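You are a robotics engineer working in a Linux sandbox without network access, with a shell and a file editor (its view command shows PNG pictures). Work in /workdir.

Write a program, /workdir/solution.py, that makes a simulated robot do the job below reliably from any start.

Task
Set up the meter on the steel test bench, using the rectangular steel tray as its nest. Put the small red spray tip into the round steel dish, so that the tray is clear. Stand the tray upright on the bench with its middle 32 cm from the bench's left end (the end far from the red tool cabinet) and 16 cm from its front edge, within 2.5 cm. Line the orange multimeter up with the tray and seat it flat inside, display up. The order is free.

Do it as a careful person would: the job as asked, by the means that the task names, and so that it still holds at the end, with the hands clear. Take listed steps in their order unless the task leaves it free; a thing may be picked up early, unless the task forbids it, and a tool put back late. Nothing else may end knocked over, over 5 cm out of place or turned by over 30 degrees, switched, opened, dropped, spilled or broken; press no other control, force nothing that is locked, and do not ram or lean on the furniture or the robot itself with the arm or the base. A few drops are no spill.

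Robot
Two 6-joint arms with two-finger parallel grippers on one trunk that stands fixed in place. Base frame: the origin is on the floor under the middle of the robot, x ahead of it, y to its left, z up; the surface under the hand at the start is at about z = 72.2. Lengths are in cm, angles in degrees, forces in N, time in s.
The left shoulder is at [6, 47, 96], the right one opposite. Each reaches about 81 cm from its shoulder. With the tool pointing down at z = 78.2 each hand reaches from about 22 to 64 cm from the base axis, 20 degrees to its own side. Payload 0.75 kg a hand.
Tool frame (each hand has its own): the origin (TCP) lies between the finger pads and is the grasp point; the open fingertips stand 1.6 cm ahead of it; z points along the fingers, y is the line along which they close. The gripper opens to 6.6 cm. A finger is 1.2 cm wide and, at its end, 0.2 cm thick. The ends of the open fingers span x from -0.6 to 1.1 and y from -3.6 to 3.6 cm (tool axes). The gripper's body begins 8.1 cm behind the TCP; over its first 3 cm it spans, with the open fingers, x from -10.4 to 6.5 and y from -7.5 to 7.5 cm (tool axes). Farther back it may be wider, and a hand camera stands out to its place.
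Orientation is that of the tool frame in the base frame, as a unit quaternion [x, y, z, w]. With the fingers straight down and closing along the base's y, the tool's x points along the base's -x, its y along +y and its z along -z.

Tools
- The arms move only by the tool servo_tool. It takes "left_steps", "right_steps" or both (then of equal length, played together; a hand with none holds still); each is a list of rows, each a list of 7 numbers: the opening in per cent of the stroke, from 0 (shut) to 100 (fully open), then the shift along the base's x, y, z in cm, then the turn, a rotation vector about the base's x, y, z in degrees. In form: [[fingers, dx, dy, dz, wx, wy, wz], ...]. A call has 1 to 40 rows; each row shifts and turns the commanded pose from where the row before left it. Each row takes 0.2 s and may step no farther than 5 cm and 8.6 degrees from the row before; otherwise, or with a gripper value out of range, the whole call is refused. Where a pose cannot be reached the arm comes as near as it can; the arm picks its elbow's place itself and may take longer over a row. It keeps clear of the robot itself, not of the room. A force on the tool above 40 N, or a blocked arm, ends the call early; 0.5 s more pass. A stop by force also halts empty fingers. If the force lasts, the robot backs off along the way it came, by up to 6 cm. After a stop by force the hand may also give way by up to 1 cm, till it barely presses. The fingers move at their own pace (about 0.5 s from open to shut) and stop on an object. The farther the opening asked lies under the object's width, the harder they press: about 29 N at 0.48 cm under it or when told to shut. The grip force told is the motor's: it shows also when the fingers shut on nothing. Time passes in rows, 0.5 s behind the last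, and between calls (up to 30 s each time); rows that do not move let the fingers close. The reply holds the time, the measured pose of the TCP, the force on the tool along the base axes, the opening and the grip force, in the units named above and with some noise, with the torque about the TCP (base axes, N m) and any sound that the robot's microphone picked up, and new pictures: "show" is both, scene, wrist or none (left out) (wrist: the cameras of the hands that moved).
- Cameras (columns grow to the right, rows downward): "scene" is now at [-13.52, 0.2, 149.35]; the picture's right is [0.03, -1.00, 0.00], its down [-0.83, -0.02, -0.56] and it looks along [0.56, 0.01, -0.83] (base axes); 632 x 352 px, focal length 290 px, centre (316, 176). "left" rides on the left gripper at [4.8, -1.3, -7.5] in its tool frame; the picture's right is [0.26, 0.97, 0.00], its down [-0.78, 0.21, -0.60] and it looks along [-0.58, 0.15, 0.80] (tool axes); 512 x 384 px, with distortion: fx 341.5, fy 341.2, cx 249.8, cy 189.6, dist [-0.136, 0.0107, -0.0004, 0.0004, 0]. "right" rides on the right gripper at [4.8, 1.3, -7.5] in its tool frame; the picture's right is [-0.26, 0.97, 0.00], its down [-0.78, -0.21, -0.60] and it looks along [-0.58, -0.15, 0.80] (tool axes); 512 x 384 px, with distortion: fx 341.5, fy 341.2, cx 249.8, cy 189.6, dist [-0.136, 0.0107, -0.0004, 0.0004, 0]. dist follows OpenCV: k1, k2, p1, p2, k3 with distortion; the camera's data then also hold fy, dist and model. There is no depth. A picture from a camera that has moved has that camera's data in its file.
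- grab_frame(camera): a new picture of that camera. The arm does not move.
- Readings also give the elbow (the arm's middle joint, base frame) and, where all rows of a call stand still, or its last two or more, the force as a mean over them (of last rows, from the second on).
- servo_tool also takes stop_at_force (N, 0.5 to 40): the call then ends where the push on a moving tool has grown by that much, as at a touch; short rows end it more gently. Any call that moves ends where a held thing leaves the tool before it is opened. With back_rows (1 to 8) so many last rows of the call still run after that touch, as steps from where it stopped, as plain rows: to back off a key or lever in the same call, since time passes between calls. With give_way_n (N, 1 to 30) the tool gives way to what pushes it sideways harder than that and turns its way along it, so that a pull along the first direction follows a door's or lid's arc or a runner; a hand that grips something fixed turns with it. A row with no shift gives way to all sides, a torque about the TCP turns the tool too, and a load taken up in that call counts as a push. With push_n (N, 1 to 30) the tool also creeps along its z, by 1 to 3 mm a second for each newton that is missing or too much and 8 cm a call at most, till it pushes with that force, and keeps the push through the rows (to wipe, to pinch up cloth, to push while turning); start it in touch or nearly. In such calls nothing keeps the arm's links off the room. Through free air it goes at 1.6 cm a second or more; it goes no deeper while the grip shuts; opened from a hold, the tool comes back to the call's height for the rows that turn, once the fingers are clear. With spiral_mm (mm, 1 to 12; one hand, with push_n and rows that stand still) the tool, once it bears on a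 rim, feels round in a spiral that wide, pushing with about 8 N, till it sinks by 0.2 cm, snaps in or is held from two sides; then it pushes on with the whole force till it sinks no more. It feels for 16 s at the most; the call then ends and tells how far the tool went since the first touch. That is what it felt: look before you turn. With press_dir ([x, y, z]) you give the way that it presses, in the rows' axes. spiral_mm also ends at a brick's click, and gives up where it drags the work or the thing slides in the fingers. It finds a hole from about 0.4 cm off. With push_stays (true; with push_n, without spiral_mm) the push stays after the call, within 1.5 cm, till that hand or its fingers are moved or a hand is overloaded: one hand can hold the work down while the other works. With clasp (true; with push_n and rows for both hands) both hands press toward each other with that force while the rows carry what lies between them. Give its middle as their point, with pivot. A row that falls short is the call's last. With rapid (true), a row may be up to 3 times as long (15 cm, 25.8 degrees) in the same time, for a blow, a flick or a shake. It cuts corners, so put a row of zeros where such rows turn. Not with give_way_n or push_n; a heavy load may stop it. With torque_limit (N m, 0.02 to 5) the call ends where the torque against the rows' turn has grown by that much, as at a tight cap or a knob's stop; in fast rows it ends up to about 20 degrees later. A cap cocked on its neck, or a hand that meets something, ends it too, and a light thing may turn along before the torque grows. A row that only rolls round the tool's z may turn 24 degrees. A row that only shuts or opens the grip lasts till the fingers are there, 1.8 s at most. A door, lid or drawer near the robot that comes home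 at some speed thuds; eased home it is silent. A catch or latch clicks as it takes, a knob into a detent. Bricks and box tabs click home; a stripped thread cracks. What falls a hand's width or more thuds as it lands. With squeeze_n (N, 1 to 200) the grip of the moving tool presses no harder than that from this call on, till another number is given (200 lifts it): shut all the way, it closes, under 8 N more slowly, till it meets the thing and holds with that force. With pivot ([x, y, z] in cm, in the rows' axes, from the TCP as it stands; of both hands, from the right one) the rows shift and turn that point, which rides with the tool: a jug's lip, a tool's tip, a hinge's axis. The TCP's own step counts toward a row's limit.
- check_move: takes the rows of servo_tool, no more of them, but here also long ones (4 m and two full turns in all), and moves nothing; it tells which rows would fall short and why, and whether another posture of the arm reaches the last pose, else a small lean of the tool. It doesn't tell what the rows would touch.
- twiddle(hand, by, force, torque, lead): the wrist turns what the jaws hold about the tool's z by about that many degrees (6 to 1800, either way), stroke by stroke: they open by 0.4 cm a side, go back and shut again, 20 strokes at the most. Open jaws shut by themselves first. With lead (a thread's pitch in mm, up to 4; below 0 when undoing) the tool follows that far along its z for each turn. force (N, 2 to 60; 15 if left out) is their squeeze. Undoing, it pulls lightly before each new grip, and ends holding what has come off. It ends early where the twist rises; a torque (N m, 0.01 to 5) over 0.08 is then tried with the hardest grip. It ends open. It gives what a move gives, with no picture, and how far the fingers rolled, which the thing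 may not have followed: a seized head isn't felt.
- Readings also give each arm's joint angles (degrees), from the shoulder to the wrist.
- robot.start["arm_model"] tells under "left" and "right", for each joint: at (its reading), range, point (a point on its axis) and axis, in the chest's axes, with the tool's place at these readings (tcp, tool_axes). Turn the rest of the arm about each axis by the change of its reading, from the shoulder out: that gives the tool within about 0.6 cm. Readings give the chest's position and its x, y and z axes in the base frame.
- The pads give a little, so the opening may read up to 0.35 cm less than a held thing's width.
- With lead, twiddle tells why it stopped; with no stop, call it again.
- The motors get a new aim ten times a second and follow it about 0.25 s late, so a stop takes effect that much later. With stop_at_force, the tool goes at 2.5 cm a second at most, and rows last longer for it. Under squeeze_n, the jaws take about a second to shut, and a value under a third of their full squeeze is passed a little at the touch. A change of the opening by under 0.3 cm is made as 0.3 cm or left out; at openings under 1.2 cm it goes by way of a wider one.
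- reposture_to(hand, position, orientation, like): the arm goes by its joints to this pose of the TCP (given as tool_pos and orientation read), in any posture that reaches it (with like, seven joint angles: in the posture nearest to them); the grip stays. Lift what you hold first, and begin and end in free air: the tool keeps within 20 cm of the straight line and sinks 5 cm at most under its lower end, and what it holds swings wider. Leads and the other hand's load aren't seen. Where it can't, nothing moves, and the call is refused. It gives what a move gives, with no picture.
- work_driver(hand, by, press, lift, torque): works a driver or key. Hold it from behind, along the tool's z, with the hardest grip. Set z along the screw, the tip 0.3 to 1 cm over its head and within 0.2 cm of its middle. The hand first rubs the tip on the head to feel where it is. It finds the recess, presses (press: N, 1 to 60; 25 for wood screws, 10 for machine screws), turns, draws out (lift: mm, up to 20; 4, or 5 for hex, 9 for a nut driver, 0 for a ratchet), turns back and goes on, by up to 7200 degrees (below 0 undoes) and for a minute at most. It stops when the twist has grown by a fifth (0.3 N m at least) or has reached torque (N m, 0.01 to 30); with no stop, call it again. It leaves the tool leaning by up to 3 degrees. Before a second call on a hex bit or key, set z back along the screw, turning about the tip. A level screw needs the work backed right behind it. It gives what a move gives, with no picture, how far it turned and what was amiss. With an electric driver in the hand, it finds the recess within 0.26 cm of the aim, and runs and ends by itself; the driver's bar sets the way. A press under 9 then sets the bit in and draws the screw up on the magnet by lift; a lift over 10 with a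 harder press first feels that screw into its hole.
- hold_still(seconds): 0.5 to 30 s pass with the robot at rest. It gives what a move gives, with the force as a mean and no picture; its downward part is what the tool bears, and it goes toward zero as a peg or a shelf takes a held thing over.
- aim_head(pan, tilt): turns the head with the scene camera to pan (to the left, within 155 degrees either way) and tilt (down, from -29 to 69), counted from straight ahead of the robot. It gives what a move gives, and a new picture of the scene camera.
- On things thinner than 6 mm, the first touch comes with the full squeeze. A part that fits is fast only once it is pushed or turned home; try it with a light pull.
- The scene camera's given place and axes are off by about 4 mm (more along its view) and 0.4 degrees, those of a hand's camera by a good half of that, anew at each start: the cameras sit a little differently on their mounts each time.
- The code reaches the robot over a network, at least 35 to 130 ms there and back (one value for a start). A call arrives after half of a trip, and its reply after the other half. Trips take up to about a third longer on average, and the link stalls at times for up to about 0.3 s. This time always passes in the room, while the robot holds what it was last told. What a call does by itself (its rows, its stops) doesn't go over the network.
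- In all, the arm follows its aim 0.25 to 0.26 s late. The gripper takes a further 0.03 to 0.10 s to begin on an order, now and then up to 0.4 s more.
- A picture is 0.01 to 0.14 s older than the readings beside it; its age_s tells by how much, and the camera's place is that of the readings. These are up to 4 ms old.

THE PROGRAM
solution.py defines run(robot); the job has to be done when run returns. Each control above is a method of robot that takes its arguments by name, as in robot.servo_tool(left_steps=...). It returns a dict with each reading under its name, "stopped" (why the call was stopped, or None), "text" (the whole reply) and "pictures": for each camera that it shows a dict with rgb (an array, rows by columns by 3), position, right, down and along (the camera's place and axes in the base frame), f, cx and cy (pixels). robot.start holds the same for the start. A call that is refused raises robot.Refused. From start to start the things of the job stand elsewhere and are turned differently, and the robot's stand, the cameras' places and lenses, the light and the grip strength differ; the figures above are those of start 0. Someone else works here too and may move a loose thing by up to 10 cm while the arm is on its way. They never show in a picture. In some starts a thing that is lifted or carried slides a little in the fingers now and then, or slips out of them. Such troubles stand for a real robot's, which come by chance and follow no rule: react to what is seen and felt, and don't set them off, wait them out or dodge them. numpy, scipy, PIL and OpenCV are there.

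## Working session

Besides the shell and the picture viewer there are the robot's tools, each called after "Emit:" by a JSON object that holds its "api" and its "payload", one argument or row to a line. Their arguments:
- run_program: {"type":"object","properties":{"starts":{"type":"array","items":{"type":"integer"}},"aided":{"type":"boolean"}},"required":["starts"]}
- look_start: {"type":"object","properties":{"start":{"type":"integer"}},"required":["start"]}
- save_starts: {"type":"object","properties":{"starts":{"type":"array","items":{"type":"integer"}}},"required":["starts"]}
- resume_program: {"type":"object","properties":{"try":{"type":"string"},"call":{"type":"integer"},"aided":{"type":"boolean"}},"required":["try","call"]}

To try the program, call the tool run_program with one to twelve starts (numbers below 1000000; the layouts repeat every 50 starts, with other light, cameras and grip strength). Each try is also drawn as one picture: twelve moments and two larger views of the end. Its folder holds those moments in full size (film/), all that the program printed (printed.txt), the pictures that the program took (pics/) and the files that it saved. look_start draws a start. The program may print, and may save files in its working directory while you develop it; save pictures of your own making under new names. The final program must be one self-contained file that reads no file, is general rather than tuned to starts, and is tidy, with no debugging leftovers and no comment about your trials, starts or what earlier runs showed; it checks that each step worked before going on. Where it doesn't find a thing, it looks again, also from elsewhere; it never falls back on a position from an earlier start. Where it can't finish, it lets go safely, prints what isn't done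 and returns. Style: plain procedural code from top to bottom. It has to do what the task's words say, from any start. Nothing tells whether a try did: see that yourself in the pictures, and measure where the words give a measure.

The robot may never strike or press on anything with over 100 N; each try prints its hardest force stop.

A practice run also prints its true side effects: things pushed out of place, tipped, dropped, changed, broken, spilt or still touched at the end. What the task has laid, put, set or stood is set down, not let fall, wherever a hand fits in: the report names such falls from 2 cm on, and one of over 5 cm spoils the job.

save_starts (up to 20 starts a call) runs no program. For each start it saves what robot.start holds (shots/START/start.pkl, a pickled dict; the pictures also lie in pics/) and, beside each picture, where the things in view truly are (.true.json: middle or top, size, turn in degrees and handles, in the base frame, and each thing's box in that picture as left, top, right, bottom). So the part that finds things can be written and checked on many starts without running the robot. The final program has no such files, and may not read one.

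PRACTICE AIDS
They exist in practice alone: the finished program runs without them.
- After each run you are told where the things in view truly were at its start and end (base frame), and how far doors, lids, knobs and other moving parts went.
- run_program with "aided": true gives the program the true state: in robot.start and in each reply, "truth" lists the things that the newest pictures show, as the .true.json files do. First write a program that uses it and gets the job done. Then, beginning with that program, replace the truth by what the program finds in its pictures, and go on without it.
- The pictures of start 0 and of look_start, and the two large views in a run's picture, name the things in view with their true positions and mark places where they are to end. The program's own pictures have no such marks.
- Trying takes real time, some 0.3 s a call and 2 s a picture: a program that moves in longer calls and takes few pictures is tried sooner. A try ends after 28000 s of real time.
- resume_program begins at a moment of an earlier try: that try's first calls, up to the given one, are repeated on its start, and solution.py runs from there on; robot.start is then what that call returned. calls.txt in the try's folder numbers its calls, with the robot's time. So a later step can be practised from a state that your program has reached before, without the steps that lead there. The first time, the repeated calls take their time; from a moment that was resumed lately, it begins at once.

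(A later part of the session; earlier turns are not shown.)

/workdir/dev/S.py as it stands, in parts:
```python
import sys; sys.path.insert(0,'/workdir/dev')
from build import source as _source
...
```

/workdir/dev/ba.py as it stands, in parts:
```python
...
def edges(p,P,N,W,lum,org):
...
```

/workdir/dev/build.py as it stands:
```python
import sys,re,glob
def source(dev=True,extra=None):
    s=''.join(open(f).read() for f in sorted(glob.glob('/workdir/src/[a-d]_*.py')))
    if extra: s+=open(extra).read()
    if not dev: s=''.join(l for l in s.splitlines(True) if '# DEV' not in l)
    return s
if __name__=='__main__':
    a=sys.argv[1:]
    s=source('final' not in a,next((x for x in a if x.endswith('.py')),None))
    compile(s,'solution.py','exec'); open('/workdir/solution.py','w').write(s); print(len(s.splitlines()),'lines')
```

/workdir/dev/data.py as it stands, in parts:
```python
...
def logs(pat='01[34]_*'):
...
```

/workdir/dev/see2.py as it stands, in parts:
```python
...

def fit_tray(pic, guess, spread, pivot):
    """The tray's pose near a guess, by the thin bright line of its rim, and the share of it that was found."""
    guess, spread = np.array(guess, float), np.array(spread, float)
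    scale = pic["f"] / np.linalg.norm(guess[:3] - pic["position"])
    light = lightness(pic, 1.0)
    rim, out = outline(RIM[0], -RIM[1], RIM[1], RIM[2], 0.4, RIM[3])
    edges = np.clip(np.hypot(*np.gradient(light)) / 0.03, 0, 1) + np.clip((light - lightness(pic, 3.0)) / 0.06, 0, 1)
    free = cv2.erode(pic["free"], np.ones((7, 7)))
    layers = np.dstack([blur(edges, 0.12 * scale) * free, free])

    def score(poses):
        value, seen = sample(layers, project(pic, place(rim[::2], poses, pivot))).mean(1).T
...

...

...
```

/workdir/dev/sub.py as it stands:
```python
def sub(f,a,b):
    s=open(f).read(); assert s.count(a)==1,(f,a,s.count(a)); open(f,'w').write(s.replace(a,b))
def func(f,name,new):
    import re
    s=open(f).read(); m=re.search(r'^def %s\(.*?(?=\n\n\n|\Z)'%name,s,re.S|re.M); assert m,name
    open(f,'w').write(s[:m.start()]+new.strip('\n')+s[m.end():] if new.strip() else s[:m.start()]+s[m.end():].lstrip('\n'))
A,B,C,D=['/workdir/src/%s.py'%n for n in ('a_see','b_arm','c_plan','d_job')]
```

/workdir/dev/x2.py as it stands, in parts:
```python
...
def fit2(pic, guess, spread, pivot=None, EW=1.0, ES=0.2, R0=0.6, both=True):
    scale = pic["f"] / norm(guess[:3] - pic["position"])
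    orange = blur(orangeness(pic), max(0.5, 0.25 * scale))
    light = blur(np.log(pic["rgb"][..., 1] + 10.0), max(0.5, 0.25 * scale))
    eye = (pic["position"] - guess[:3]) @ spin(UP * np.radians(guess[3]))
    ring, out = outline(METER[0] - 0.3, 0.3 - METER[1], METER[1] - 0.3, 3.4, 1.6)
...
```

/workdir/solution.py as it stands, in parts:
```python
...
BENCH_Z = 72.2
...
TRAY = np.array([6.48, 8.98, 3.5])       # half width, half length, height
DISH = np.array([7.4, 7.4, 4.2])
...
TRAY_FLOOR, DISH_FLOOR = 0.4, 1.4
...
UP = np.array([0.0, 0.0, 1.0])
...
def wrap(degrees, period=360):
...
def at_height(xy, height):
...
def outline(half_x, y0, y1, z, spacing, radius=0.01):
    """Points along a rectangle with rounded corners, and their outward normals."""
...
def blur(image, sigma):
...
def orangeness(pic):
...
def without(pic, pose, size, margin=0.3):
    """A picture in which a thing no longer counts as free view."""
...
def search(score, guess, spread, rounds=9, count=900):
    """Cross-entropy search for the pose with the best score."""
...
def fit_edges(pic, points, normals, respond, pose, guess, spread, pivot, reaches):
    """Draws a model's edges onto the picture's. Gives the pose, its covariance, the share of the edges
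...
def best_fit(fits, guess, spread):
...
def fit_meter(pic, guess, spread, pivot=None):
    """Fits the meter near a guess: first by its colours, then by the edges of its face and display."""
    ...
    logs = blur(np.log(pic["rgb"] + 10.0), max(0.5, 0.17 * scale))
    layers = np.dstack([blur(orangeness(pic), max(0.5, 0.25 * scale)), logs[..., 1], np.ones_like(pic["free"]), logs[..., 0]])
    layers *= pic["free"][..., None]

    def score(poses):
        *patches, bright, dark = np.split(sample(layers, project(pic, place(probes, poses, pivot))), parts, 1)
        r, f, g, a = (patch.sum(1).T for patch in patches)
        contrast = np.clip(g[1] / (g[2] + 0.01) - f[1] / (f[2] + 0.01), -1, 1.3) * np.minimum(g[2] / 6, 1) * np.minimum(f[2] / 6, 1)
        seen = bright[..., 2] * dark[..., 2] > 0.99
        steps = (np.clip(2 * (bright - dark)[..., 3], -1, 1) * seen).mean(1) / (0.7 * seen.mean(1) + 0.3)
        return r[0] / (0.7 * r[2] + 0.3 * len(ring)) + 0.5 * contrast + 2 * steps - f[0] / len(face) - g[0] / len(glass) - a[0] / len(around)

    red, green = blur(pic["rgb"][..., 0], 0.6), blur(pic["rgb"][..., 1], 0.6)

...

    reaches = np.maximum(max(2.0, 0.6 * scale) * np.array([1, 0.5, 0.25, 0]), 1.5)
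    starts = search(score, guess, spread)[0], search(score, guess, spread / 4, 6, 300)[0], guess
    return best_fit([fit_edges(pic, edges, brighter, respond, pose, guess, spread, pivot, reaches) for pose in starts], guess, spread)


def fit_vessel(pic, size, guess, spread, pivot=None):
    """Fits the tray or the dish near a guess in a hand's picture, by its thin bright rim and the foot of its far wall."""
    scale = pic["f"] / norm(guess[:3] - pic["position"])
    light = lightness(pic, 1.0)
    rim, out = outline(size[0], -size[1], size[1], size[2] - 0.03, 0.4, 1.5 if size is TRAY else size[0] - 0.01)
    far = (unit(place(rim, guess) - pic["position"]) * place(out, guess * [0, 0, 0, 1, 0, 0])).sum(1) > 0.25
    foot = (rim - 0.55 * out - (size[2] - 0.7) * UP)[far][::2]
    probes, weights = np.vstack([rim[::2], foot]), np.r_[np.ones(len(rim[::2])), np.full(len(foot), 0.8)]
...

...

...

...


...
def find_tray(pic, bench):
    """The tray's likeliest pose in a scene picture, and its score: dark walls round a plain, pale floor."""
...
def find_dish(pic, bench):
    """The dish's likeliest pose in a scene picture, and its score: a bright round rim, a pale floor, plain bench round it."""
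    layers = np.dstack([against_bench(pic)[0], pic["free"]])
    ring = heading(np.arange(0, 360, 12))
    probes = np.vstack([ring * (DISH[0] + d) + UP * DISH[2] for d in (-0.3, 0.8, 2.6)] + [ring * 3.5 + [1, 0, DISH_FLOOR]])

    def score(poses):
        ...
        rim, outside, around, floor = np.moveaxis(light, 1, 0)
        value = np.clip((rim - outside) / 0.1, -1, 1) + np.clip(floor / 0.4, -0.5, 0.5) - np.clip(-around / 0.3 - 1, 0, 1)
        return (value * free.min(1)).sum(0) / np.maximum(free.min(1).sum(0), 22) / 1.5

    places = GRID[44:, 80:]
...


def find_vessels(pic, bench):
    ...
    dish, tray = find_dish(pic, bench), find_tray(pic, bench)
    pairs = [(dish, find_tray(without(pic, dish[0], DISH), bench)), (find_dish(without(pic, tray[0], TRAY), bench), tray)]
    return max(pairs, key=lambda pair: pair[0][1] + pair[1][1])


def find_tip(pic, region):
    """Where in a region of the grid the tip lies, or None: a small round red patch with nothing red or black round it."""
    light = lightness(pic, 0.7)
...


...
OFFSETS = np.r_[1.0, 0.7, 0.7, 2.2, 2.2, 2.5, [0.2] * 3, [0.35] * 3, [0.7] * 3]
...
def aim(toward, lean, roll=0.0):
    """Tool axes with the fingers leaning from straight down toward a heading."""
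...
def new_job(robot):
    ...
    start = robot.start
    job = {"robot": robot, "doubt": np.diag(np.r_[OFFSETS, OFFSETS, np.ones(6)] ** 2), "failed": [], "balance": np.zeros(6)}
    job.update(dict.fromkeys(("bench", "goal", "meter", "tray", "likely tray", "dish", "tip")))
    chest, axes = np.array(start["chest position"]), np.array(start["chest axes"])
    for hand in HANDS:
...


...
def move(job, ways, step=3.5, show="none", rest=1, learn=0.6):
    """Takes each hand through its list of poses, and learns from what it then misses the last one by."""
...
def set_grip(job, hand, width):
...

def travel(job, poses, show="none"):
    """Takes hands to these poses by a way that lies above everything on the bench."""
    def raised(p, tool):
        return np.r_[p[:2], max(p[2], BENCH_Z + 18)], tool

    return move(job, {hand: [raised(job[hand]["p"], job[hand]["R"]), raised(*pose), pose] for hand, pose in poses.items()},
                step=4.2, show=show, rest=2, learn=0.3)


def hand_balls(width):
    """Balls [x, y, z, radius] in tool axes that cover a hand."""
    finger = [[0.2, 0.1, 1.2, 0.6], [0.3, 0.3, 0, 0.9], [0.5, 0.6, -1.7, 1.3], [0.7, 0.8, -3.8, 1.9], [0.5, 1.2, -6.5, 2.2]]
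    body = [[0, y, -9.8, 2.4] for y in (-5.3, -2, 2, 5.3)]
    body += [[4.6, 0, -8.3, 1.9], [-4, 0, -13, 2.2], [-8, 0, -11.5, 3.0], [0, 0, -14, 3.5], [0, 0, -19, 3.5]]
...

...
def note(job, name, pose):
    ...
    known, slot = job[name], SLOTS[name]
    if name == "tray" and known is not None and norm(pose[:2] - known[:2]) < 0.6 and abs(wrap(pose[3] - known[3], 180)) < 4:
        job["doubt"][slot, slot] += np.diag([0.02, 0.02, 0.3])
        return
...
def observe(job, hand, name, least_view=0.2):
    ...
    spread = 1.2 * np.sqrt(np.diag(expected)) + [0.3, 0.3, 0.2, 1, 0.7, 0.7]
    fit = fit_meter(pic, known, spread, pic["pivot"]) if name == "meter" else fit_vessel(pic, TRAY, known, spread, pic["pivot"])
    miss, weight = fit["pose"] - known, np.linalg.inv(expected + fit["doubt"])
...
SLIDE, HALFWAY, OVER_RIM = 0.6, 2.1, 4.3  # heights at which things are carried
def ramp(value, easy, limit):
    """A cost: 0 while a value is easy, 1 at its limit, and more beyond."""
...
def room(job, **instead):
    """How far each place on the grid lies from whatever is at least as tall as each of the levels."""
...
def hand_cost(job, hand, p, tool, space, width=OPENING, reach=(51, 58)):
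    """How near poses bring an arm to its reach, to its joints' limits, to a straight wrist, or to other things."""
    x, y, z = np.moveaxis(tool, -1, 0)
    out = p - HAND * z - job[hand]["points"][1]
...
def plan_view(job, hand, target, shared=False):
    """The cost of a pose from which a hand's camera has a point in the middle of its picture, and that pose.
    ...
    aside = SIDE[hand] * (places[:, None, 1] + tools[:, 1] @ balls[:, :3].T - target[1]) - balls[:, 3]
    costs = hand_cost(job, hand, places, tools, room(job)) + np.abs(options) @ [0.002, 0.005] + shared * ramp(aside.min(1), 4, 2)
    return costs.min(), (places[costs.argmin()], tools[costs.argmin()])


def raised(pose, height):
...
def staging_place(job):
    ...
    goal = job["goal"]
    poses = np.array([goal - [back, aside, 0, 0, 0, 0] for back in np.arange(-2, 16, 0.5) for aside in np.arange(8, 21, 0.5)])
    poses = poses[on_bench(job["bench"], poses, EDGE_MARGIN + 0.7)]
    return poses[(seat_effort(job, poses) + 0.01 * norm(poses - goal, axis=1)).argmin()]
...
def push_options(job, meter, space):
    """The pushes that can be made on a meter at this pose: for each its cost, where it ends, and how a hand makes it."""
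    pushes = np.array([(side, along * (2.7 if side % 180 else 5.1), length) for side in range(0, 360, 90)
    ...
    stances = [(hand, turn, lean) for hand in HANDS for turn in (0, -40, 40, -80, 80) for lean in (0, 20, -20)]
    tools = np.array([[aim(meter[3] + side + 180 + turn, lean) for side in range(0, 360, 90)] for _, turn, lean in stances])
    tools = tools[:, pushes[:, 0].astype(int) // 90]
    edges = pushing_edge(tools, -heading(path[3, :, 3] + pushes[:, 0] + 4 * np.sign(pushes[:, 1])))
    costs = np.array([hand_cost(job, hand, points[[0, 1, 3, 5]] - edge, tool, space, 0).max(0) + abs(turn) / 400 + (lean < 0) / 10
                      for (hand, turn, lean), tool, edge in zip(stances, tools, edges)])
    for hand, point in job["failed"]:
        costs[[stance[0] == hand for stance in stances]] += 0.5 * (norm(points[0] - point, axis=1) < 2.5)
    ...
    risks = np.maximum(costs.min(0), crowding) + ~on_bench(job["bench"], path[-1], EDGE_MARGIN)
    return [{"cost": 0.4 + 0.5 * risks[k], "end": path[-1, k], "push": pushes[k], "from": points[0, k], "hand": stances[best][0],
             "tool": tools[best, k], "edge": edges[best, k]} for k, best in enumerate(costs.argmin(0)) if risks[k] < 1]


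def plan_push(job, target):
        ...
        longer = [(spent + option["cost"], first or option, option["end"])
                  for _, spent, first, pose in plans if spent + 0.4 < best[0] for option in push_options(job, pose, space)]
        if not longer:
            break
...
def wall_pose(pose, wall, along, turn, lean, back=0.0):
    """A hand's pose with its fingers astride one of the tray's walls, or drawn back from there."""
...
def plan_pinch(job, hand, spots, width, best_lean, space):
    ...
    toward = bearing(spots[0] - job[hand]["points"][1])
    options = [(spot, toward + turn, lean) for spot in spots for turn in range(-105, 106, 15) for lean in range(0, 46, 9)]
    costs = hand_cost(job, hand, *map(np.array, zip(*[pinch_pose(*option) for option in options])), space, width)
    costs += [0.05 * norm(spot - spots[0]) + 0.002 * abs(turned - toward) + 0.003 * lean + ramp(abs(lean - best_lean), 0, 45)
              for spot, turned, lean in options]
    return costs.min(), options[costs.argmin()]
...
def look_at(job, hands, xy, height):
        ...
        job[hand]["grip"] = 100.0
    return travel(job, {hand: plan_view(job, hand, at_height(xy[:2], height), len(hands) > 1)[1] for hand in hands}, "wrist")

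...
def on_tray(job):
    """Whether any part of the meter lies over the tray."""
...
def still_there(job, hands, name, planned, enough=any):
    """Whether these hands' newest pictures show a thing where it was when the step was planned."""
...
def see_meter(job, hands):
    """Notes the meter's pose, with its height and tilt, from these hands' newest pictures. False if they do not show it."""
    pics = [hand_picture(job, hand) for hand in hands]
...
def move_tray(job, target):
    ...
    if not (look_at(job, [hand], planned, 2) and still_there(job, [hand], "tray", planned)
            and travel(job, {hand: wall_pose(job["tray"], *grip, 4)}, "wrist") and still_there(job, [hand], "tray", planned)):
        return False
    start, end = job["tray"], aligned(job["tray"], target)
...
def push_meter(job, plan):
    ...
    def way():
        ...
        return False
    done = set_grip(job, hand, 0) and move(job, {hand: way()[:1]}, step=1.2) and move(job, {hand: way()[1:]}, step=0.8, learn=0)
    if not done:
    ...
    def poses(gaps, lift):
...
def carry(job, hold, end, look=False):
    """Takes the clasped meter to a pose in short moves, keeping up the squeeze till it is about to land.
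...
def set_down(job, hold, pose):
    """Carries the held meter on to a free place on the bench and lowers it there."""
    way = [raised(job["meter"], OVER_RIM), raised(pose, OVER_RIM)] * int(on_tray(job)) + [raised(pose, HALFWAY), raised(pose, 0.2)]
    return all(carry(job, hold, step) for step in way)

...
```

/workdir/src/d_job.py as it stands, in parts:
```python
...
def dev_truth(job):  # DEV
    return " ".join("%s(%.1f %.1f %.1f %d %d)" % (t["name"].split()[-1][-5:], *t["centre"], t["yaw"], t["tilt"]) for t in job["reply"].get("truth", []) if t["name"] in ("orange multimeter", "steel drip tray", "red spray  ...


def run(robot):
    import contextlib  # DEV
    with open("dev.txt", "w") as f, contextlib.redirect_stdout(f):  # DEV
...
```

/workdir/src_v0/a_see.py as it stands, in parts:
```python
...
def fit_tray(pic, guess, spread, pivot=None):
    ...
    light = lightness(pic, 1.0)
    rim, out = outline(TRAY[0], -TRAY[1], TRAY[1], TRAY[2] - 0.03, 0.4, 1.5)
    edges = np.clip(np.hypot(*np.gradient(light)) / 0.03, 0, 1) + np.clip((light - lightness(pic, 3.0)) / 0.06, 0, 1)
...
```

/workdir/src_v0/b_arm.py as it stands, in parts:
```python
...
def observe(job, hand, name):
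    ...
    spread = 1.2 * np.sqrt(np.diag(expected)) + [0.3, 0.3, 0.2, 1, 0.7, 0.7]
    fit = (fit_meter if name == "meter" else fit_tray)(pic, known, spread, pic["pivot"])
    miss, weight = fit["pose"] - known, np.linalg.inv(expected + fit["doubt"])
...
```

```bash
cd /workdir; python3 dev/build.py final; cp solution.py /tmp/before.py; cat > /tmp/e6.py <<'EOF'
import sys; sys.path.insert(0,'/workdir/dev')
from sub import *
sub(A,'''    layers = np.dstack([blur(orangeness(pic), max(0.5, 0.25 * scale)), logs[..., 1], np.ones_like(pic["free"]), logs[..., 0]])
    layers *= pic["free"][..., None]
''','''    orange = blur(orangeness(pic), max(0.5, 0.25 * scale))
    layers = np.dstack([orange, logs[..., 1], np.ones_like(orange), logs[..., 0]]) * pic["free"][..., None]
''')
sub(A,'''        r, f, g, a = (patch.sum(1).T for patch in patches)
        contrast = np.clip(g[1] / (g[2] + 0.01) - f[1] / (f[2] + 0.01), -1, 1.3) * np.minimum(g[2] / 6, 1) * np.minimum(f[2] / 6, 1)
''','''        r, f, g, a = (patch.sum(1).T for patch in patches)  # ring, face, glass, around: orange, light, count
        contrast = np.clip(g[1] / (g[2] + 0.01) - f[1] / (f[2] + 0.01), -1, 1.3)
        contrast *= np.minimum(g[2] / 6, 1) * np.minimum(f[2] / 6, 1)
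''')
sub(A,'''        return r[0] / (0.7 * r[2] + 0.3 * len(ring)) + 0.5 * contrast + 2 * steps - f[0] / len(face) - g[0] / len(glass) - a[0] / len(around)
''','''        stray = f[0] / len(face) + g[0] / len(glass) + a[0] / len(around)
        return r[0] / (0.7 * r[2] + 0.3 * len(ring)) + 0.5 * contrast + 2 * steps - stray
''')
sub(A,'''    return best_fit([fit_edges(pic, edges, brighter, respond, pose, guess, spread, pivot, reaches) for pose in starts], guess, spread)
''','''    fits = [fit_edges(pic, edges, brighter, respond, pose, guess, spread, pivot, reaches) for pose in seeds]
    return best_fit(fits, guess, spread)
''')
sub(A,'''    starts = search(score, guess, spread)[0], search''','''    seeds = search(score, guess, spread)[0], search''')
sub(A,'''def fit_vessel(pic, size, guess, spread, pivot=None):
    """Fits the tray or the dish near a guess in a hand's picture, by its thin bright rim and the foot of its far wall."""''',
'''def fit_tray(pic, guess, spread, pivot):
    """Fits the tray near a guess in a hand's picture, by its thin bright rim and the foot of its far wall."""''')
sub(A,'''outline(size[0], -size[1], size[1], size[2] - 0.03, 0.4, 1.5 if size is TRAY else size[0] - 0.01)''','''outline(TRAY[0], -TRAY[1], TRAY[1], TRAY[2] - 0.03, 0.4, 1.5)''')
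sub(A,'''(size[2] - 0.7) * UP)[far][::2]''','''(TRAY[2] - 0.7) * UP)[far][::2]''')
sub(B,'''    fit = fit_meter(pic, known, spread, pic["pivot"]) if name == "meter" else fit_vessel(pic, TRAY, known, spread, pic["pivot"])''',
'''    fit = (fit_meter if name == "meter" else fit_tray)(pic, known, spread, pic["pivot"])''')
sub(A,'''"""The dish's likeliest pose in a scene picture, and its score: a bright round rim, a pale floor, plain bench round it."""''',
'''"""The dish's likeliest pose in a scene picture, and its score: a bright round rim, a pale floor, bench round it."""''')
sub(A,'''    probes = np.vstack([ring * (DISH[0] + d) + UP * DISH[2] for d in (-0.3, 0.8, 2.6)] + [ring * 3.5 + [1, 0, DISH_FLOOR]])''',
'''    rings = [ring * (DISH[0] + wider) + UP * DISH[2] for wider in (-0.3, 0.8, 2.6)]
    probes = np.vstack([*rings, ring * 3.5 + [1, 0, DISH_FLOOR]])''')
sub(A,'''        value = np.clip((rim - outside) / 0.1, -1, 1) + np.clip(floor / 0.4, -0.5, 0.5) - np.clip(-around / 0.3 - 1, 0, 1)
''','''        value = np.clip((rim - outside) / 0.1, -1, 1) + np.clip(floor / 0.4, -0.5, 0.5)
        value -= np.clip(-around / 0.3 - 1, 0, 1)
''')
sub(A,'''    pairs = [(dish, find_tray(without(pic, dish[0], DISH), bench)), (find_dish(without(pic, tray[0], TRAY), bench), tray)]''',
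'''    pairs = [(dish, find_tray(without(pic, dish[0], DISH), bench)),
             (find_dish(without(pic, tray[0], TRAY), bench), tray)]''')
sub(A,'''"""Where in a region of the grid the tip lies, or None: a small round red patch with nothing red or black round it."""''',
'''"""Where in a region of the grid the tip lies, or None: a small red disc with nothing red or black round it."""''')
sub(B,'''    job = {"robot": robot, "doubt": np.diag(np.r_[OFFSETS, OFFSETS, np.ones(6)] ** 2), "failed": [], "balance": np.zeros(6)}
    job.update(dict.fromkeys(("bench", "goal", "meter", "tray", "likely tray", "dish", "tip")))
''','''    job = dict.fromkeys(("bench", "goal", "meter", "tray", "likely tray", "dish", "tip"))
    job.update(robot=robot, doubt=np.diag(np.r_[OFFSETS, OFFSETS, np.ones(6)] ** 2), failed=[], balance=np.zeros(6))
''')
func(B,'travel','''
def travel(job, poses, show="none"):
    """Takes hands to these poses by a way that lies above everything on the bench."""
    def high(p, tool):
        return np.r_[p[:2], max(p[2], BENCH_Z + 18)], tool

    ways = {hand: [high(job[hand]["p"], job[hand]["R"]), high(*pose), pose] for hand, pose in poses.items()}
    return move(job, ways, step=4.2, show=show, rest=2, learn=0.3)
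''')
sub(B,'''[0.5, 0.6, -1.7, 1.3], [0.7, 0.8, -3.8, 1.9], [0.5, 1.2, -6.5, 2.2]]''','''[0.5, 0.6, -1.7, 1.3], [0.7, 0.8, -3.8, 1.9],
              [0.5, 1.2, -6.5, 2.2]]''')
sub(B,'''    if name == "tray" and known is not None and norm(pose[:2] - known[:2]) < 0.6 and abs(wrap(pose[3] - known[3], 180)) < 4:
''','''    same = known is not None and norm(pose[:2] - known[:2]) < 0.6 and abs(wrap(pose[3] - known[3], 180)) < 4
    if name == "tray" and same:
''')
sub(C,'''    x, y, z = np.moveaxis(tool, -1, 0)''','''    y, z = tool[..., 1], tool[..., 2]''')
sub(C,'''    costs = hand_cost(job, hand, places, tools, room(job)) + np.abs(options) @ [0.002, 0.005] + shared * ramp(aside.min(1), 4, 2)
''','''    costs = hand_cost(job, hand, places, tools, room(job)) + np.abs(options) @ [0.002, 0.005]
    costs += shared * ramp(aside.min(1), 4, 2)
''')
sub(C,'''    poses = np.array([goal - [back, aside, 0, 0, 0, 0] for back in np.arange(-2, 16, 0.5) for aside in np.arange(8, 21, 0.5)])''',
'''    poses = np.array([goal - [back, aside, 0, 0, 0, 0]
                      for back in np.arange(-2, 16, 0.5) for aside in np.arange(8, 21, 0.5)])''')
sub(C,'''"""The pushes that can be made on a meter at this pose: for each its cost, where it ends, and how a hand makes it."""''',
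'''"""The pushes that can be made on a meter at this pose: each with its cost, its end, and how a hand makes it."""''')
sub(C,'''    tools = np.array([[aim(meter[3] + side + 180 + turn, lean) for side in range(0, 360, 90)] for _, turn, lean in stances])''',
'''    tools = np.array([[aim(meter[3] + side + 180 + turn, lean) for side in range(0, 360, 90)]
                      for _, turn, lean in stances])''')
sub(C,'''    costs = np.array([hand_cost(job, hand, points[[0, 1, 3, 5]] - edge, tool, space, 0).max(0) + abs(turn) / 400 + (lean < 0) / 10
                      for (hand''','''    costs = np.array([hand_cost(job, hand, points[[0, 1, 3, 5]] - edge, tool, space, 0).max(0)
                      + abs(turn) / 400 + (lean < 0) / 10
                      for (hand''')
sub(C,'''"from": points[0, k], "hand": stances[best][0],
             "tool": tools[best, k], "edge": edges[best, k]} for k, best in enumerate(costs.argmin(0)) if risks[k] < 1]''',
'''"from": points[0, k],
             "hand": stances[best][0], "tool": tools[best, k], "edge": edges[best, k]}
            for k, best in enumerate(costs.argmin(0)) if risks[k] < 1]''')
sub(C,'''                  for _, spent, first, pose in plans if spent + 0.4 < best[0] for option in push_options(job, pose, space)]''',
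'''                  for _, spent, first, pose in plans if spent + 0.4 < best[0]
                  for option in push_options(job, pose, space)]''')
sub(C,'''    options = [(spot, toward + turn, lean) for spot in spots for turn in range(-105, 106, 15) for lean in range(0, 46, 9)]''',
'''    options = [(spot, toward + turn, lean)
               for spot in spots for turn in range(-105, 106, 15) for lean in range(0, 46, 9)]''')
sub(C,''' + 0.003 * lean + ramp(abs(lean - best_lean), 0, 45)
              for spot, turned, lean in options]''',''' + 0.003 * lean
              + ramp(abs(lean - best_lean), 0, 45) for spot, turned, lean in options]''')
sub(D,'''    return travel(job, {hand: plan_view(job, hand, at_height(xy[:2], height), len(hands) > 1)[1] for hand in hands}, "wrist")''',
'''    views = {hand: plan_view(job, hand, at_height(xy[:2], height), len(hands) > 1)[1] for hand in hands}
    return travel(job, views, "wrist")''')
sub(D,'''"""Notes the meter's pose, with its height and tilt, from these hands' newest pictures. False if they do not show it."""''',
'''"""Notes the meter's pose, with its height and tilt, from these hands' newest pictures. False if none shows it."""''')
sub(D,'''            and travel(job, {hand: wall_pose(job["tray"], *grip, 4)}, "wrist") and still_there(job, [hand], "tray", planned)):''',
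'''            and travel(job, {hand: wall_pose(job["tray"], *grip, 4)}, "wrist")
            and still_there(job, [hand], "tray", planned)):''')
sub(D,'''    done = set_grip(job, hand, 0) and move(job, {hand: way()[:1]}, step=1.2) and move(job, {hand: way()[1:]}, step=0.8, learn=0)''',
'''    done = (set_grip(job, hand, 0) and move(job, {hand: way()[:1]}, step=1.2)
            and move(job, {hand: way()[1:]}, step=0.8, learn=0))''')
sub(D,'''    way = [raised(job["meter"], OVER_RIM), raised(pose, OVER_RIM)] * int(on_tray(job)) + [raised(pose, HALFWAY), raised(pose, 0.2)]
    return all(carry(job, hold, step) for step in way)''',
'''    away = [raised(job["meter"], OVER_RIM), raised(pose, OVER_RIM)] if on_tray(job) else []
    return all(carry(job, hold, step) for step in [*away, raised(pose, HALFWAY), raised(pose, 0.2)])''')
sub(D,'''red spray tip"))  # DEV


def run(robot):''','''red spray tip"))  # DEV
  # DEV
  # DEV
def run(robot):
    """Surveys the bench and takes the next step, till the survey shows the job done or no more can be done."""''')
EOF
python3 /tmp/e6.py; python3 dev/build.py; python3 dev/build.py final; awk 'length>120{print FILENAME": "FNR": "length}' solution.py; sed -n '/^# -* looking/,$p' solution.py
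```

```text
1414 lines
1468 lines
1431 lines
# ---------------------------------------------------------------- looking

PARKED = {"left": (np.array([30.0, 44, 105]), aim(0, 0)), "right": (np.array([28.0, -40, 107]), aim(0, 0))}
HEAD_VIEWS = ((0, 56), (14, 62), (-16, 62), (0, 46))
SQUEEZE, METER_WEIGHT = 11.0, 4.4
MOST_STEPS, MOST_FAILURES = 20, 5


def park(job):
    away = {hand: PARKED[hand] for hand in HANDS if norm(job[hand]["p"] - PARKED[hand][0]) > 3}
    for hand in away:
        job[hand]["grip"] = 100.0
    return not away or travel(job, away)


def look_at(job, hands, xy, height):
    for hand in hands:
        job[hand]["grip"] = 100.0
    views = {hand: plan_view(job, hand, at_height(xy[:2], height), len(hands) > 1)[1] for hand in hands}
    return travel(job, views, "wrist")


def nearer_hand(job, xy):
    return min(HANDS, key=lambda hand: plan_view(job, hand, at_height(xy[:2], 0))[0])


def on_tray(job):
    """Whether any part of the meter lies over the tray."""
    return job["tray"] is not None and beyond(underside(job["meter"]), job["tray"], TRAY).min() < -1.0


def seated(job):
    edge = underside(job["meter"])
    return beyond(edge, job["tray"], TRAY).max() < 0.5 and np.ptp(edge[:, 2]) < 1.6


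def tip_in_dish(job):
    return job["tip"] is not None and norm(job["tip"] - job["dish"][:2]) < DISH[0] - 0.5


def tray_off(job):
    return norm(job["tray"][:2] - job["goal"][:2])


def still_there(job, hands, name, planned, enough=any):
    """Whether these hands' newest pictures show a thing where it was when the step was planned."""
    return enough([observe(job, hand, name) for hand in hands]) and norm(job[name][:2] - planned[:2]) < 2


def scene_shows_meter(job):
    """Whether the newest scene picture shows the meter where it is thought to lie."""
    fit = fit_meter(scene_picture(job), job["meter"], FLAT * [2, 2, 1, 8, 1, 1])
    return fit["view"] > 0.3 and fit["found"] > 0.75 and norm(fit["pose"][:2] - job["meter"][:2]) < 1.5


def see_tip(job, hand, near):
    """Notes where a hand's newest picture shows the tip round about a point. False if it shows none."""
    tip = find_tip(without(hand_picture(job, hand), job["meter"], METER), norm(GRID - near[:2], axis=-1) < 15)
    job["tip"] = job["tip"] if tip is None else tip
    return tip is not None


def see_meter(job, hands):
    """Notes the meter's pose, with its height and tilt, from these hands' newest pictures. False if none shows it."""
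    pics = [hand_picture(job, hand) for hand in hands]
    fits = [fit_meter(pic, job["meter"], np.array([1, 1, 1, 4, 8, 8.0])) for pic in pics]
    fits = [fit for fit in fits if fit["view"] > 0.2 and fit["found"] > 0.65]
    if fits:
        weights = [np.linalg.inv(fit["doubt"] + np.diag(np.square([0.15, 0.15, 0.15, 0.7, 0.7, 0.7]))) for fit in fits]
        job["meter"] = np.linalg.solve(sum(weights), sum(weight @ fit["pose"] for weight, fit in zip(weights, fits)))
    return bool(fits)


def read_scene(job):
    """Notes all that the newest scene picture shows, and gives the names of these things."""
    pic = scene_picture(job)
    bench = job["bench"] = job["bench"] or find_bench(pic)
    if bench is None:
        return set()
    goal = np.array([bench["back"] - BENCH_DEPTH + FROM_FRONT, bench["left"] - FROM_LEFT]) @ axes_of(bench["turn"])
    job["goal"] = flat_pose(goal, bench["turn"] + 90)
    meter = find_meter(pic, bench)
    if meter is None:
        return {"bench"}
    note(job, "meter", meter)
    pic = without(pic, meter, METER)
    tip = find_tip(pic, on_bench(bench, GRID, 7))
    if tip is not None:
        job["tip"], pic = tip, without(pic, flat_pose(tip), TIP)
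    (dish, dish_score), (job["likely tray"], tray_score) = find_vessels(pic, bench)
    if dish_score > SURE:
        job["dish"] = dish
    if tray_score > SURE and not on_tray(job):
        note(job, "tray", job["likely tray"])
    for name, size in (("meter", METER), ("tray", TRAY), ("dish", DISH)):
        pic = pic if job[name] is None else without(pic, job[name], size, 1.2)
    job["clutter"] = clutter_heights(pic if tip is None else without(pic, flat_pose(tip), TIP, 1), bench)
    seen = {"bench": True, "meter": True, "dish": dish_score > SURE, "tip": tip is not None, "tray": tray_score > SURE}
    return {name for name in seen if seen[name]}


def survey(job):
    """Finds all things anew with the hands out of the way. Gives the names of those that could not be found."""
    park(job)
    missing = {"bench", "meter", "dish", "tray", "tip"}
    for pan, tilt in HEAD_VIEWS:
        take(job, job["robot"].aim_head(pan=pan, tilt=tilt))
        missing -= read_scene(job)
        if missing - {"tray", "tip"}:
            continue
        if on_tray(job) or "tray" in missing:
            missing = missing - {"tray"} if inspect_tray(job) else missing | {"tray"}
        if tip_in_dish(job) or missing == {"tip"} and search_tip(job):
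            missing -= {"tip"}
        park(job)
        if not missing:
            break
    return sorted(missing)


def inspect_tray(job):
    """Looks closely for the tray wherever it may stand, and at how the meter lies in it."""
    for guess in (job["tray"], job["likely tray"], job["meter"]):
        if guess is not None:
            note(job, "tray", raised(guess, 0))
            look_at(job, ["left"], guess, 3)
            if not observe(job, "left", "tray"):
                continue
            if not on_tray(job):
                return True
            if see_meter(job, ["left"]):
                job["meter"][2] += BENCH_Z + TRAY_FLOOR - underside(job["meter"])[:, 2].min()
                return True
    job["tray"] = None
    return False


def search_tip(job):
    """Looks for the tip with the hands' cameras: where it was last, and round the dish, the tray and the meter."""
    for xy in (job["tip"], job["dish"], job["tray"], job["meter"]):
        if xy is not None:
            hand = nearer_hand(job, xy)
            look_at(job, [hand], xy, 0)
            if see_tip(job, hand, xy):
                return True
            park(job)
    return False


# ---------------------------------------------------------------- one hand: the tray and the tip

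def withdraw(job, hand, width, show="none"):
    """Opens a hand and draws it back along its fingers."""
    arm = job[hand]
    set_grip(job, hand, width)
    return move(job, {hand: [(arm["p"] - 6 * arm["R"][:, 2], arm["R"])]}, step=2, show=show)


def move_tray(job, target):
    """Carries the tray to a pose by one of its walls, just clear of the bench."""
    grip = plan_tray(job, aligned(job["tray"], target))
    if grip is None:
        return False
    hand, grip = grip
    planned = job["tray"].copy()
    if not (look_at(job, [hand], planned, 2) and still_there(job, [hand], "tray", planned)
            and travel(job, {hand: wall_pose(job["tray"], *grip, 4)}, "wrist")
            and still_there(job, [hand], "tray", planned)):
        return False
    start, end = job["tray"], aligned(job["tray"], target)
    job[hand]["grip"] = 100 * 4 / OPENING
    done = (move(job, {hand: [wall_pose(start, *grip, 3), wall_pose(start, *grip)]}, step=0.8)
            and set_grip(job, hand, 0)
            and move(job, {hand: [wall_pose(raised(pose, SLIDE), *grip) for pose in (start, end)]}, step=1.2)
            and move(job, {hand: [wall_pose(end, *grip)]}, step=0.4))
    withdraw(job, hand, 3.5)
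    return done


def tip_spot(job):
    inside = beyond(job["tip"], job["tray"], TRAY) < 0
    return at_height(job["tip"], TRAY_FLOOR if inside else 0)


def pick_tip(job):
    """Pinches the tip by its disc and lifts it. Gives the hand that holds it and its pinch, or None."""
    plan = plan_tip(job, tip_spot(job))
    if plan is None:
        return None
    hand, width, (planned, toward, lean) = plan
    if not look_at(job, [hand], planned, 1):
        return None
    observe(job, hand, "tray")
    job[hand]["grip"] = 100 * width / OPENING
    for back in (6, 3):
        if not see_tip(job, hand, planned) or norm(job["tip"] - planned[:2]) > 2:
            return None
        pose = pinch_pose(tip_spot(job), toward, lean, back)
        if not (travel(job, {hand: pose}, "wrist") if back > 4 else move(job, {hand: [pose]}, step=1.5, show="wrist")):
            return None
    if (see_tip(job, hand, planned) and norm(job["tip"] - planned[:2]) < 2
            and move(job, {hand: [pinch_pose(tip_spot(job), toward, lean, back) for back in (2, 0)]}, step=0.8)
            and set_grip(job, hand, 0) and holds_tip(job, hand)
            and move(job, {hand: [pinch_pose(at_height(job["tip"], 4.6), toward, lean)]}, step=1.2)
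            and holds_tip(job, hand)):
        return hand, (tip_spot(job), toward, lean)
    withdraw(job, hand, 4)
    return None


def holds_tip(job, hand):
    return 0.6 < job[hand]["width"] < 3.4


def see_dish(job):
    """Notes where the newest scene picture shows the dish, unless the arm hides it."""
    pic = without(without(scene_picture(job), job["meter"], METER), job["tray"], TRAY)
    dish, score = find_dish(pic, job["bench"])
    if score > SURE and norm(dish[:2] - job["dish"][:2]) < 12:
        job["dish"] = dish


def move_tip(job):
    """Takes the tip to the dish, just above the rims, and sets it down there; failing that, puts it back."""
    held = pick_tip(job)
    if held is None:
        return False
    hand, pinch = held
    for short, height in ((11, 4.5), (10.5, 5.2), (0, 5.2), (0, 5.2)):
        spot, toward, lean = plan_drop(job, hand, pinch[2])[1]
        height = height if beyond(np.linspace(pinch[0], spot, 20), job["meter"], METER).min() > 4 else 7
        above = at_height(spot[:2] - short * unit(spot[:2] - pinch[0][:2]), height)
        done = move(job, {hand: [pinch_pose(above, toward, lean)]}, step=2, show="scene") and holds_tip(job, hand)
        if done:
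            see_dish(job)
        if not done or norm(above[:2] - job["dish"][:2]) < 3.2:
            break
    if done:
        move(job, {hand: [pinch_pose(spot, toward, lean)]}, step=0.7)
    elif holds_tip(job, hand):
        move(job, {hand: [pinch_pose(at_height(pinch[0][:2], height), *pinch[1:]), pinch_pose(*pinch)]}, step=1.2)
    job["tip"] = None
    withdraw(job, hand, 4, "wrist")
    return see_tip(job, hand, job[hand]["p"]) and tip_in_dish(job)


def push_meter(job, plan):
    """Slides and turns the meter on the bench with the shut fingers of one hand."""
    hand, tool, planned = plan["hand"], plan["tool"], job["meter"].copy()

    def way():
        return [(point - plan["edge"], tool) for point in push_path(job["meter"], plan["push"][None])[1][:, 0]]

    if not (look_at(job, [hand], planned, 3) and still_there(job, [hand], "meter", planned)):
        return False
    if not (travel(job, {hand: (way()[0][0] + 6 * UP, tool)}, "both")
            and (still_there(job, [hand], "meter", planned) or scene_shows_meter(job))):
        return False
    done = (set_grip(job, hand, 0) and move(job, {hand: way()[:1]}, step=1.2)
            and move(job, {hand: way()[1:]}, step=0.8, learn=0))
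    if not done:
        job["failed"].append((hand, plan["from"]))
    back = job[hand]["p"] + 1.2 * heading((plan["end"] if done else planned)[3] + plan["push"][0])
    move(job, {hand: [(back, tool), (back + 6 * UP, tool)]}, step=1.5)
    return done


# ---------------------------------------------------------------- both hands: the meter

def between_fingertips(job):
    """The pose of the line from the left lower fingertip to the right one, and its length."""
    left, right = (job[hand]["p"] + job[hand]["R"] @ FINGERTIP[hand] for hand in HANDS)
    return np.r_[(left + right) / 2, bearing(right - left), 0, 0], norm(right - left)


def levelled(pose):
    """The pose that the meter takes if it swings level about its clasped middle."""
    return np.r_[place(CLASP_HEIGHT * UP[None], pose)[0] - CLASP_HEIGHT * UP, pose[3], 0, 0]


def mark_hold(job, hold):
    """Notes how the meter lies between the fingertips. False if that is no safe hold."""
    line, hold["width"] = between_fingertips(job)
    hold["offset"] = line - levelled(job["meter"])
    return norm(hold["offset"][:3] - UP * CLASP_HEIGHT) < 1.8 and abs(hold["width"] - 2 * METER[0]) < 1.4


def squeeze(job):
    """Has both hands press toward each other from where they now are."""
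    inward = heading(between_fingertips(job)[0][3])
    for hand in HANDS:
        job[hand].update(slack=np.zeros(6), bias=np.zeros(6), push=SIDE[hand] * inward * SQUEEZE)
    return play(job, {hand: [lead(job[hand], job[hand]["q"])] for hand in HANDS}, "none", 1)


def clasp(job, hold):
    """Brings both lower fingertips against the meter, looking again on the way. False if it is not between them.
    Hands that point away from the robot touch with their fingertips' near corners, so they are set farther out."""
    planned, toe = job["meter"].copy(), (hold["left"] - hold["right"] + 180) / 2
    shift = job["balance"] + [np.interp(toe, [-2, 5], [0, 0.35]), 0, 0, 0, 0, 0]

    def poses(gaps, lift):
        return {hand: clasp_pose(job["meter"] + shift, hand, hold[hand], gap, lift) for hand, gap in zip(HANDS, gaps)}

    def go(gaps, lift, **options):
        return move(job, {hand: [pose] for hand, pose in poses(gaps, lift).items()}, **options)

    for hand in HANDS:
        job[hand]["touch"] = FINGERTIP[hand]
    return (look_at(job, HANDS, planned, 3) and still_there(job, HANDS, "meter", planned, any if on_tray(job) else all)
            and travel(job, poses((3, 3), 6), "wrist") and still_there(job, HANDS, "meter", planned)
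            and go((1.5, 1.5), 1.5, step=2, show="wrist") and still_there(job, HANDS, "meter", planned)
            and go((0.7, 0.9), 0.2, step=1) and go((0.15, 0.6), 0, step=0.4)
            and move(job, {"right": [poses((0, -0.3), 0)["right"]]}, step=0.4, learn=0)
            and squeeze(job) and squeeze(job) and mark_hold(job, hold))


def carry(job, hold, end, look=False):
    """Takes the clasped meter to a pose in short moves, keeping up the squeeze till it is about to land.
    In a lift a stretched arm goes first, so that the other does not bear down on it. False if it does not get there."""
    if hold["lost"]:
        return False
    start = levelled(job["meter"])
    count = int(max(norm(end[:3] - start[:3]) / 4.6, abs(end[3] - start[3]) / 12)) + 1
    for k, pose in enumerate(np.linspace(start, end, count + 1)[1:]):
        line, ways = pose + hold["offset"], {}
        for hand in HANDS:
            arm, inward, tool = job[hand], SIDE[hand] * heading(line[3]), aim(hold[hand], CLASP_LEAN, -90 * SIDE[hand])
            arm["push"] = inward * SQUEEZE + UP * METER_WEIGHT / 2
            if pose[2] < BENCH_Z + 1:
                arm.update(push=inward * 0.6 * SQUEEZE, slack=np.zeros(6))
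            ways[hand] = [(line[:3] - inward * hold["width"] / 2 - tool @ FINGERTIP[hand], tool)]
            if k == 0 and end[2] > start[2] + 1.5:
                stretch = norm(arm["p"] - HAND * tool[:, 2] - arm["points"][1])
                ways[hand].insert(0, (arm["p"] + UP * np.interp(stretch, [42, 47], [0, 1]), arm["R"]))
        moved = move(job, ways, step=0.7, learn=0.4, show="wrist" if look and k == count - 1 else "none")
        line, width = between_fingertips(job)
        job["meter"] = pose + wrap(line - hold["offset"] - pose)
        hold.update(lost=bool(job["reply"]["stopped"]) or abs(width - hold["width"]) > 0.7, width=width)
        if hold["lost"] or not moved:
            return False
    return not look or see_meter(job, HANDS) and mark_hold(job, hold)


def unclasp(job):
    """Eases the squeeze and takes both hands out and up."""
    outward = -heading(between_fingertips(job)[0][3])
    for hand in HANDS:
        job[hand]["push"], job[hand]["bias"] = np.zeros(3), np.zeros(6)
    for out, up, step in ((0.7, 0.3, 0.5), (2.5, 6, 1.8)):
        move(job, {hand: [(job[hand]["p"] + SIDE[hand] * out * outward + up * UP, job[hand]["R"])] for hand in HANDS},
             step=step, learn=0)


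def swing(pose):
    """That part of the meter's tilt which is about the line between the fingertips."""
    axis = axes_of(pose[3])[0]
    return axis * (pose[4:] @ axis)


def downhill(tilt):
    return unit(tilt[::-1] * [1, -1])


def lift_meter(job, hold):
    """Lifts the clasped meter above the tray's rim. False if it fails to, or if one end hangs low enough to
    catch the rim. If that end sank in the lift, the next clasp is made nearer to it."""
    was_level = norm(swing(job["meter"])) < 4
    if not carry(job, hold, raised(job["meter"], OVER_RIM), look=True):
        return False
    if norm(swing(job["meter"])) < 4:
        return True
    job["balance"][:2] += 0.3 * was_level * downhill(swing(job["meter"]))
    return False


def line_up(job, hold):
    """Brings the held meter over the tray, by what the hands' cameras show of both. False if the tray is not there."""
    for _ in range(4):
        if not (carry(job, hold, raised(aligned(job["meter"], job["tray"]), OVER_RIM), look=True)
                and any([observe(job, hand, "tray", 0.06) for hand in HANDS])
                and see_meter(job, HANDS) and mark_hold(job, hold)):
            return False
        miss = levelled(job["meter"]) - aligned(job["meter"], job["tray"])
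        across, along = axes_of(job["tray"][3]) @ miss[:2]
        if abs(across) < 0.55 and abs(along) < 0.3 and abs(miss[3]) < 3:
            break
    return True


def lower_in(job, hold):
    """Lowers the held meter into the tray. If an end or a side catches on the rim, draws it off that wall."""
    target, axes, hanging = aligned(job["meter"], job["tray"]), axes_of(job["meter"][3]), swing(job["meter"])
    for _ in range(3):
        if not carry(job, hold, raised(target, HALFWAY), look=True):
            break
        tilts = axes @ (job["meter"][4:] - hanging)
        edges = job["meter"][2] - BENCH_Z + METER[[1, 0]] * np.radians(np.abs(tilts))
        caught = (np.abs(tilts) > 4.5) & (edges > TRAY[2] - np.array([0.8, 0.2]))
        if not caught.any():
            break
        target[:2] += 0.6 * downhill((tilts * caught) @ axes)
    return carry(job, hold, raised(target, TRAY_FLOOR + 0.2))


def set_down(job, hold, pose):
    """Carries the held meter on to a free place on the bench and lowers it there."""
    away = [raised(job["meter"], OVER_RIM), raised(pose, OVER_RIM)] if on_tray(job) else []
    return all(carry(job, hold, step) for step in [*away, raised(pose, HALFWAY), raised(pose, 0.2)])


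def seat(job, hold):
    """Takes the clasped meter into the tray, from the bench or from the rim. If the tray is gone, it is put back."""
    home, perched = job["meter"].copy(), on_tray(job)
    if (lift_meter(job, hold) or perched) and (line_up(job, hold) or perched):
        return lower_in(job, hold)
    set_down(job, hold, home)
    return False


def unseat(job, hold):
    """Takes the clasped meter out of the tray. If it would not clear the rim, it is put back."""
    if lift_meter(job, hold):
        return set_down(job, hold, aligned(job["meter"], staging_place(job)))
    lower_in(job, hold)
    return False


def carry_meter(job, action):
    """Clasps the meter between both hands, seats or unseats it, and lets go."""
    end = job["tray"] if action is seat else staging_place(job)
    effort, towards = plan_carry(job, job["meter"][None], end, room(job, meter=None, tip=None))
    hold = {"lost": False, **{hand: towards[hand][0] for hand in HANDS}}
    if effort[0] > 2:
        return False
    done = clasp(job, hold) and action(job, hold)
    unclasp(job)
    return done


# ---------------------------------------------------------------- the job

def undone(job):
    checks = {"the tip is not in the dish": tip_in_dish(job), "the tray is not in its place": tray_off(job) < 1.8,
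              "the meter is not seated in the tray": seated(job)}
    return [text for text, good in checks.items() if not good]


def next_step(job):
    """Does what is next to do, by how things now stand."""
    if not tip_in_dish(job) and beyond(job["tip"], job["tray"], TRAY) > 0:
        return move_tip(job)
    if on_tray(job):
        return carry_meter(job, unseat if seated(job) or not tip_in_dish(job) else seat)
    target = staging_place(job)
    now, best = seat_effort(job, np.array([job["meter"], target]))
    push = plan_push(job, target) if now > best + 0.2 else None
    if push is not None:
        return push_meter(job, push)
    if tray_off(job) > 0.9 or abs(wrap(job["tray"][3] - job["goal"][3], 180)) > 8:
        return move_tray(job, job["goal"])
    if not tip_in_dish(job):
        return move_tip(job)
    return carry_meter(job, seat)


def run(robot):
    """Surveys the bench and takes the next step, till the survey shows the job done or no more can be done."""
    job, failures = new_job(robot), 0
    for step in range(MOST_STEPS + 1):
        missing = survey(job)
        left = ["the %s was not found" % name for name in missing] or undone(job)
        if missing or not left or step == MOST_STEPS or failures == MOST_FAILURES:
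            break
        failures = 0 if next_step(job) else failures + 1
    park(job)
    print("Not done: " + "; ".join(left) if left else "Done.")
```

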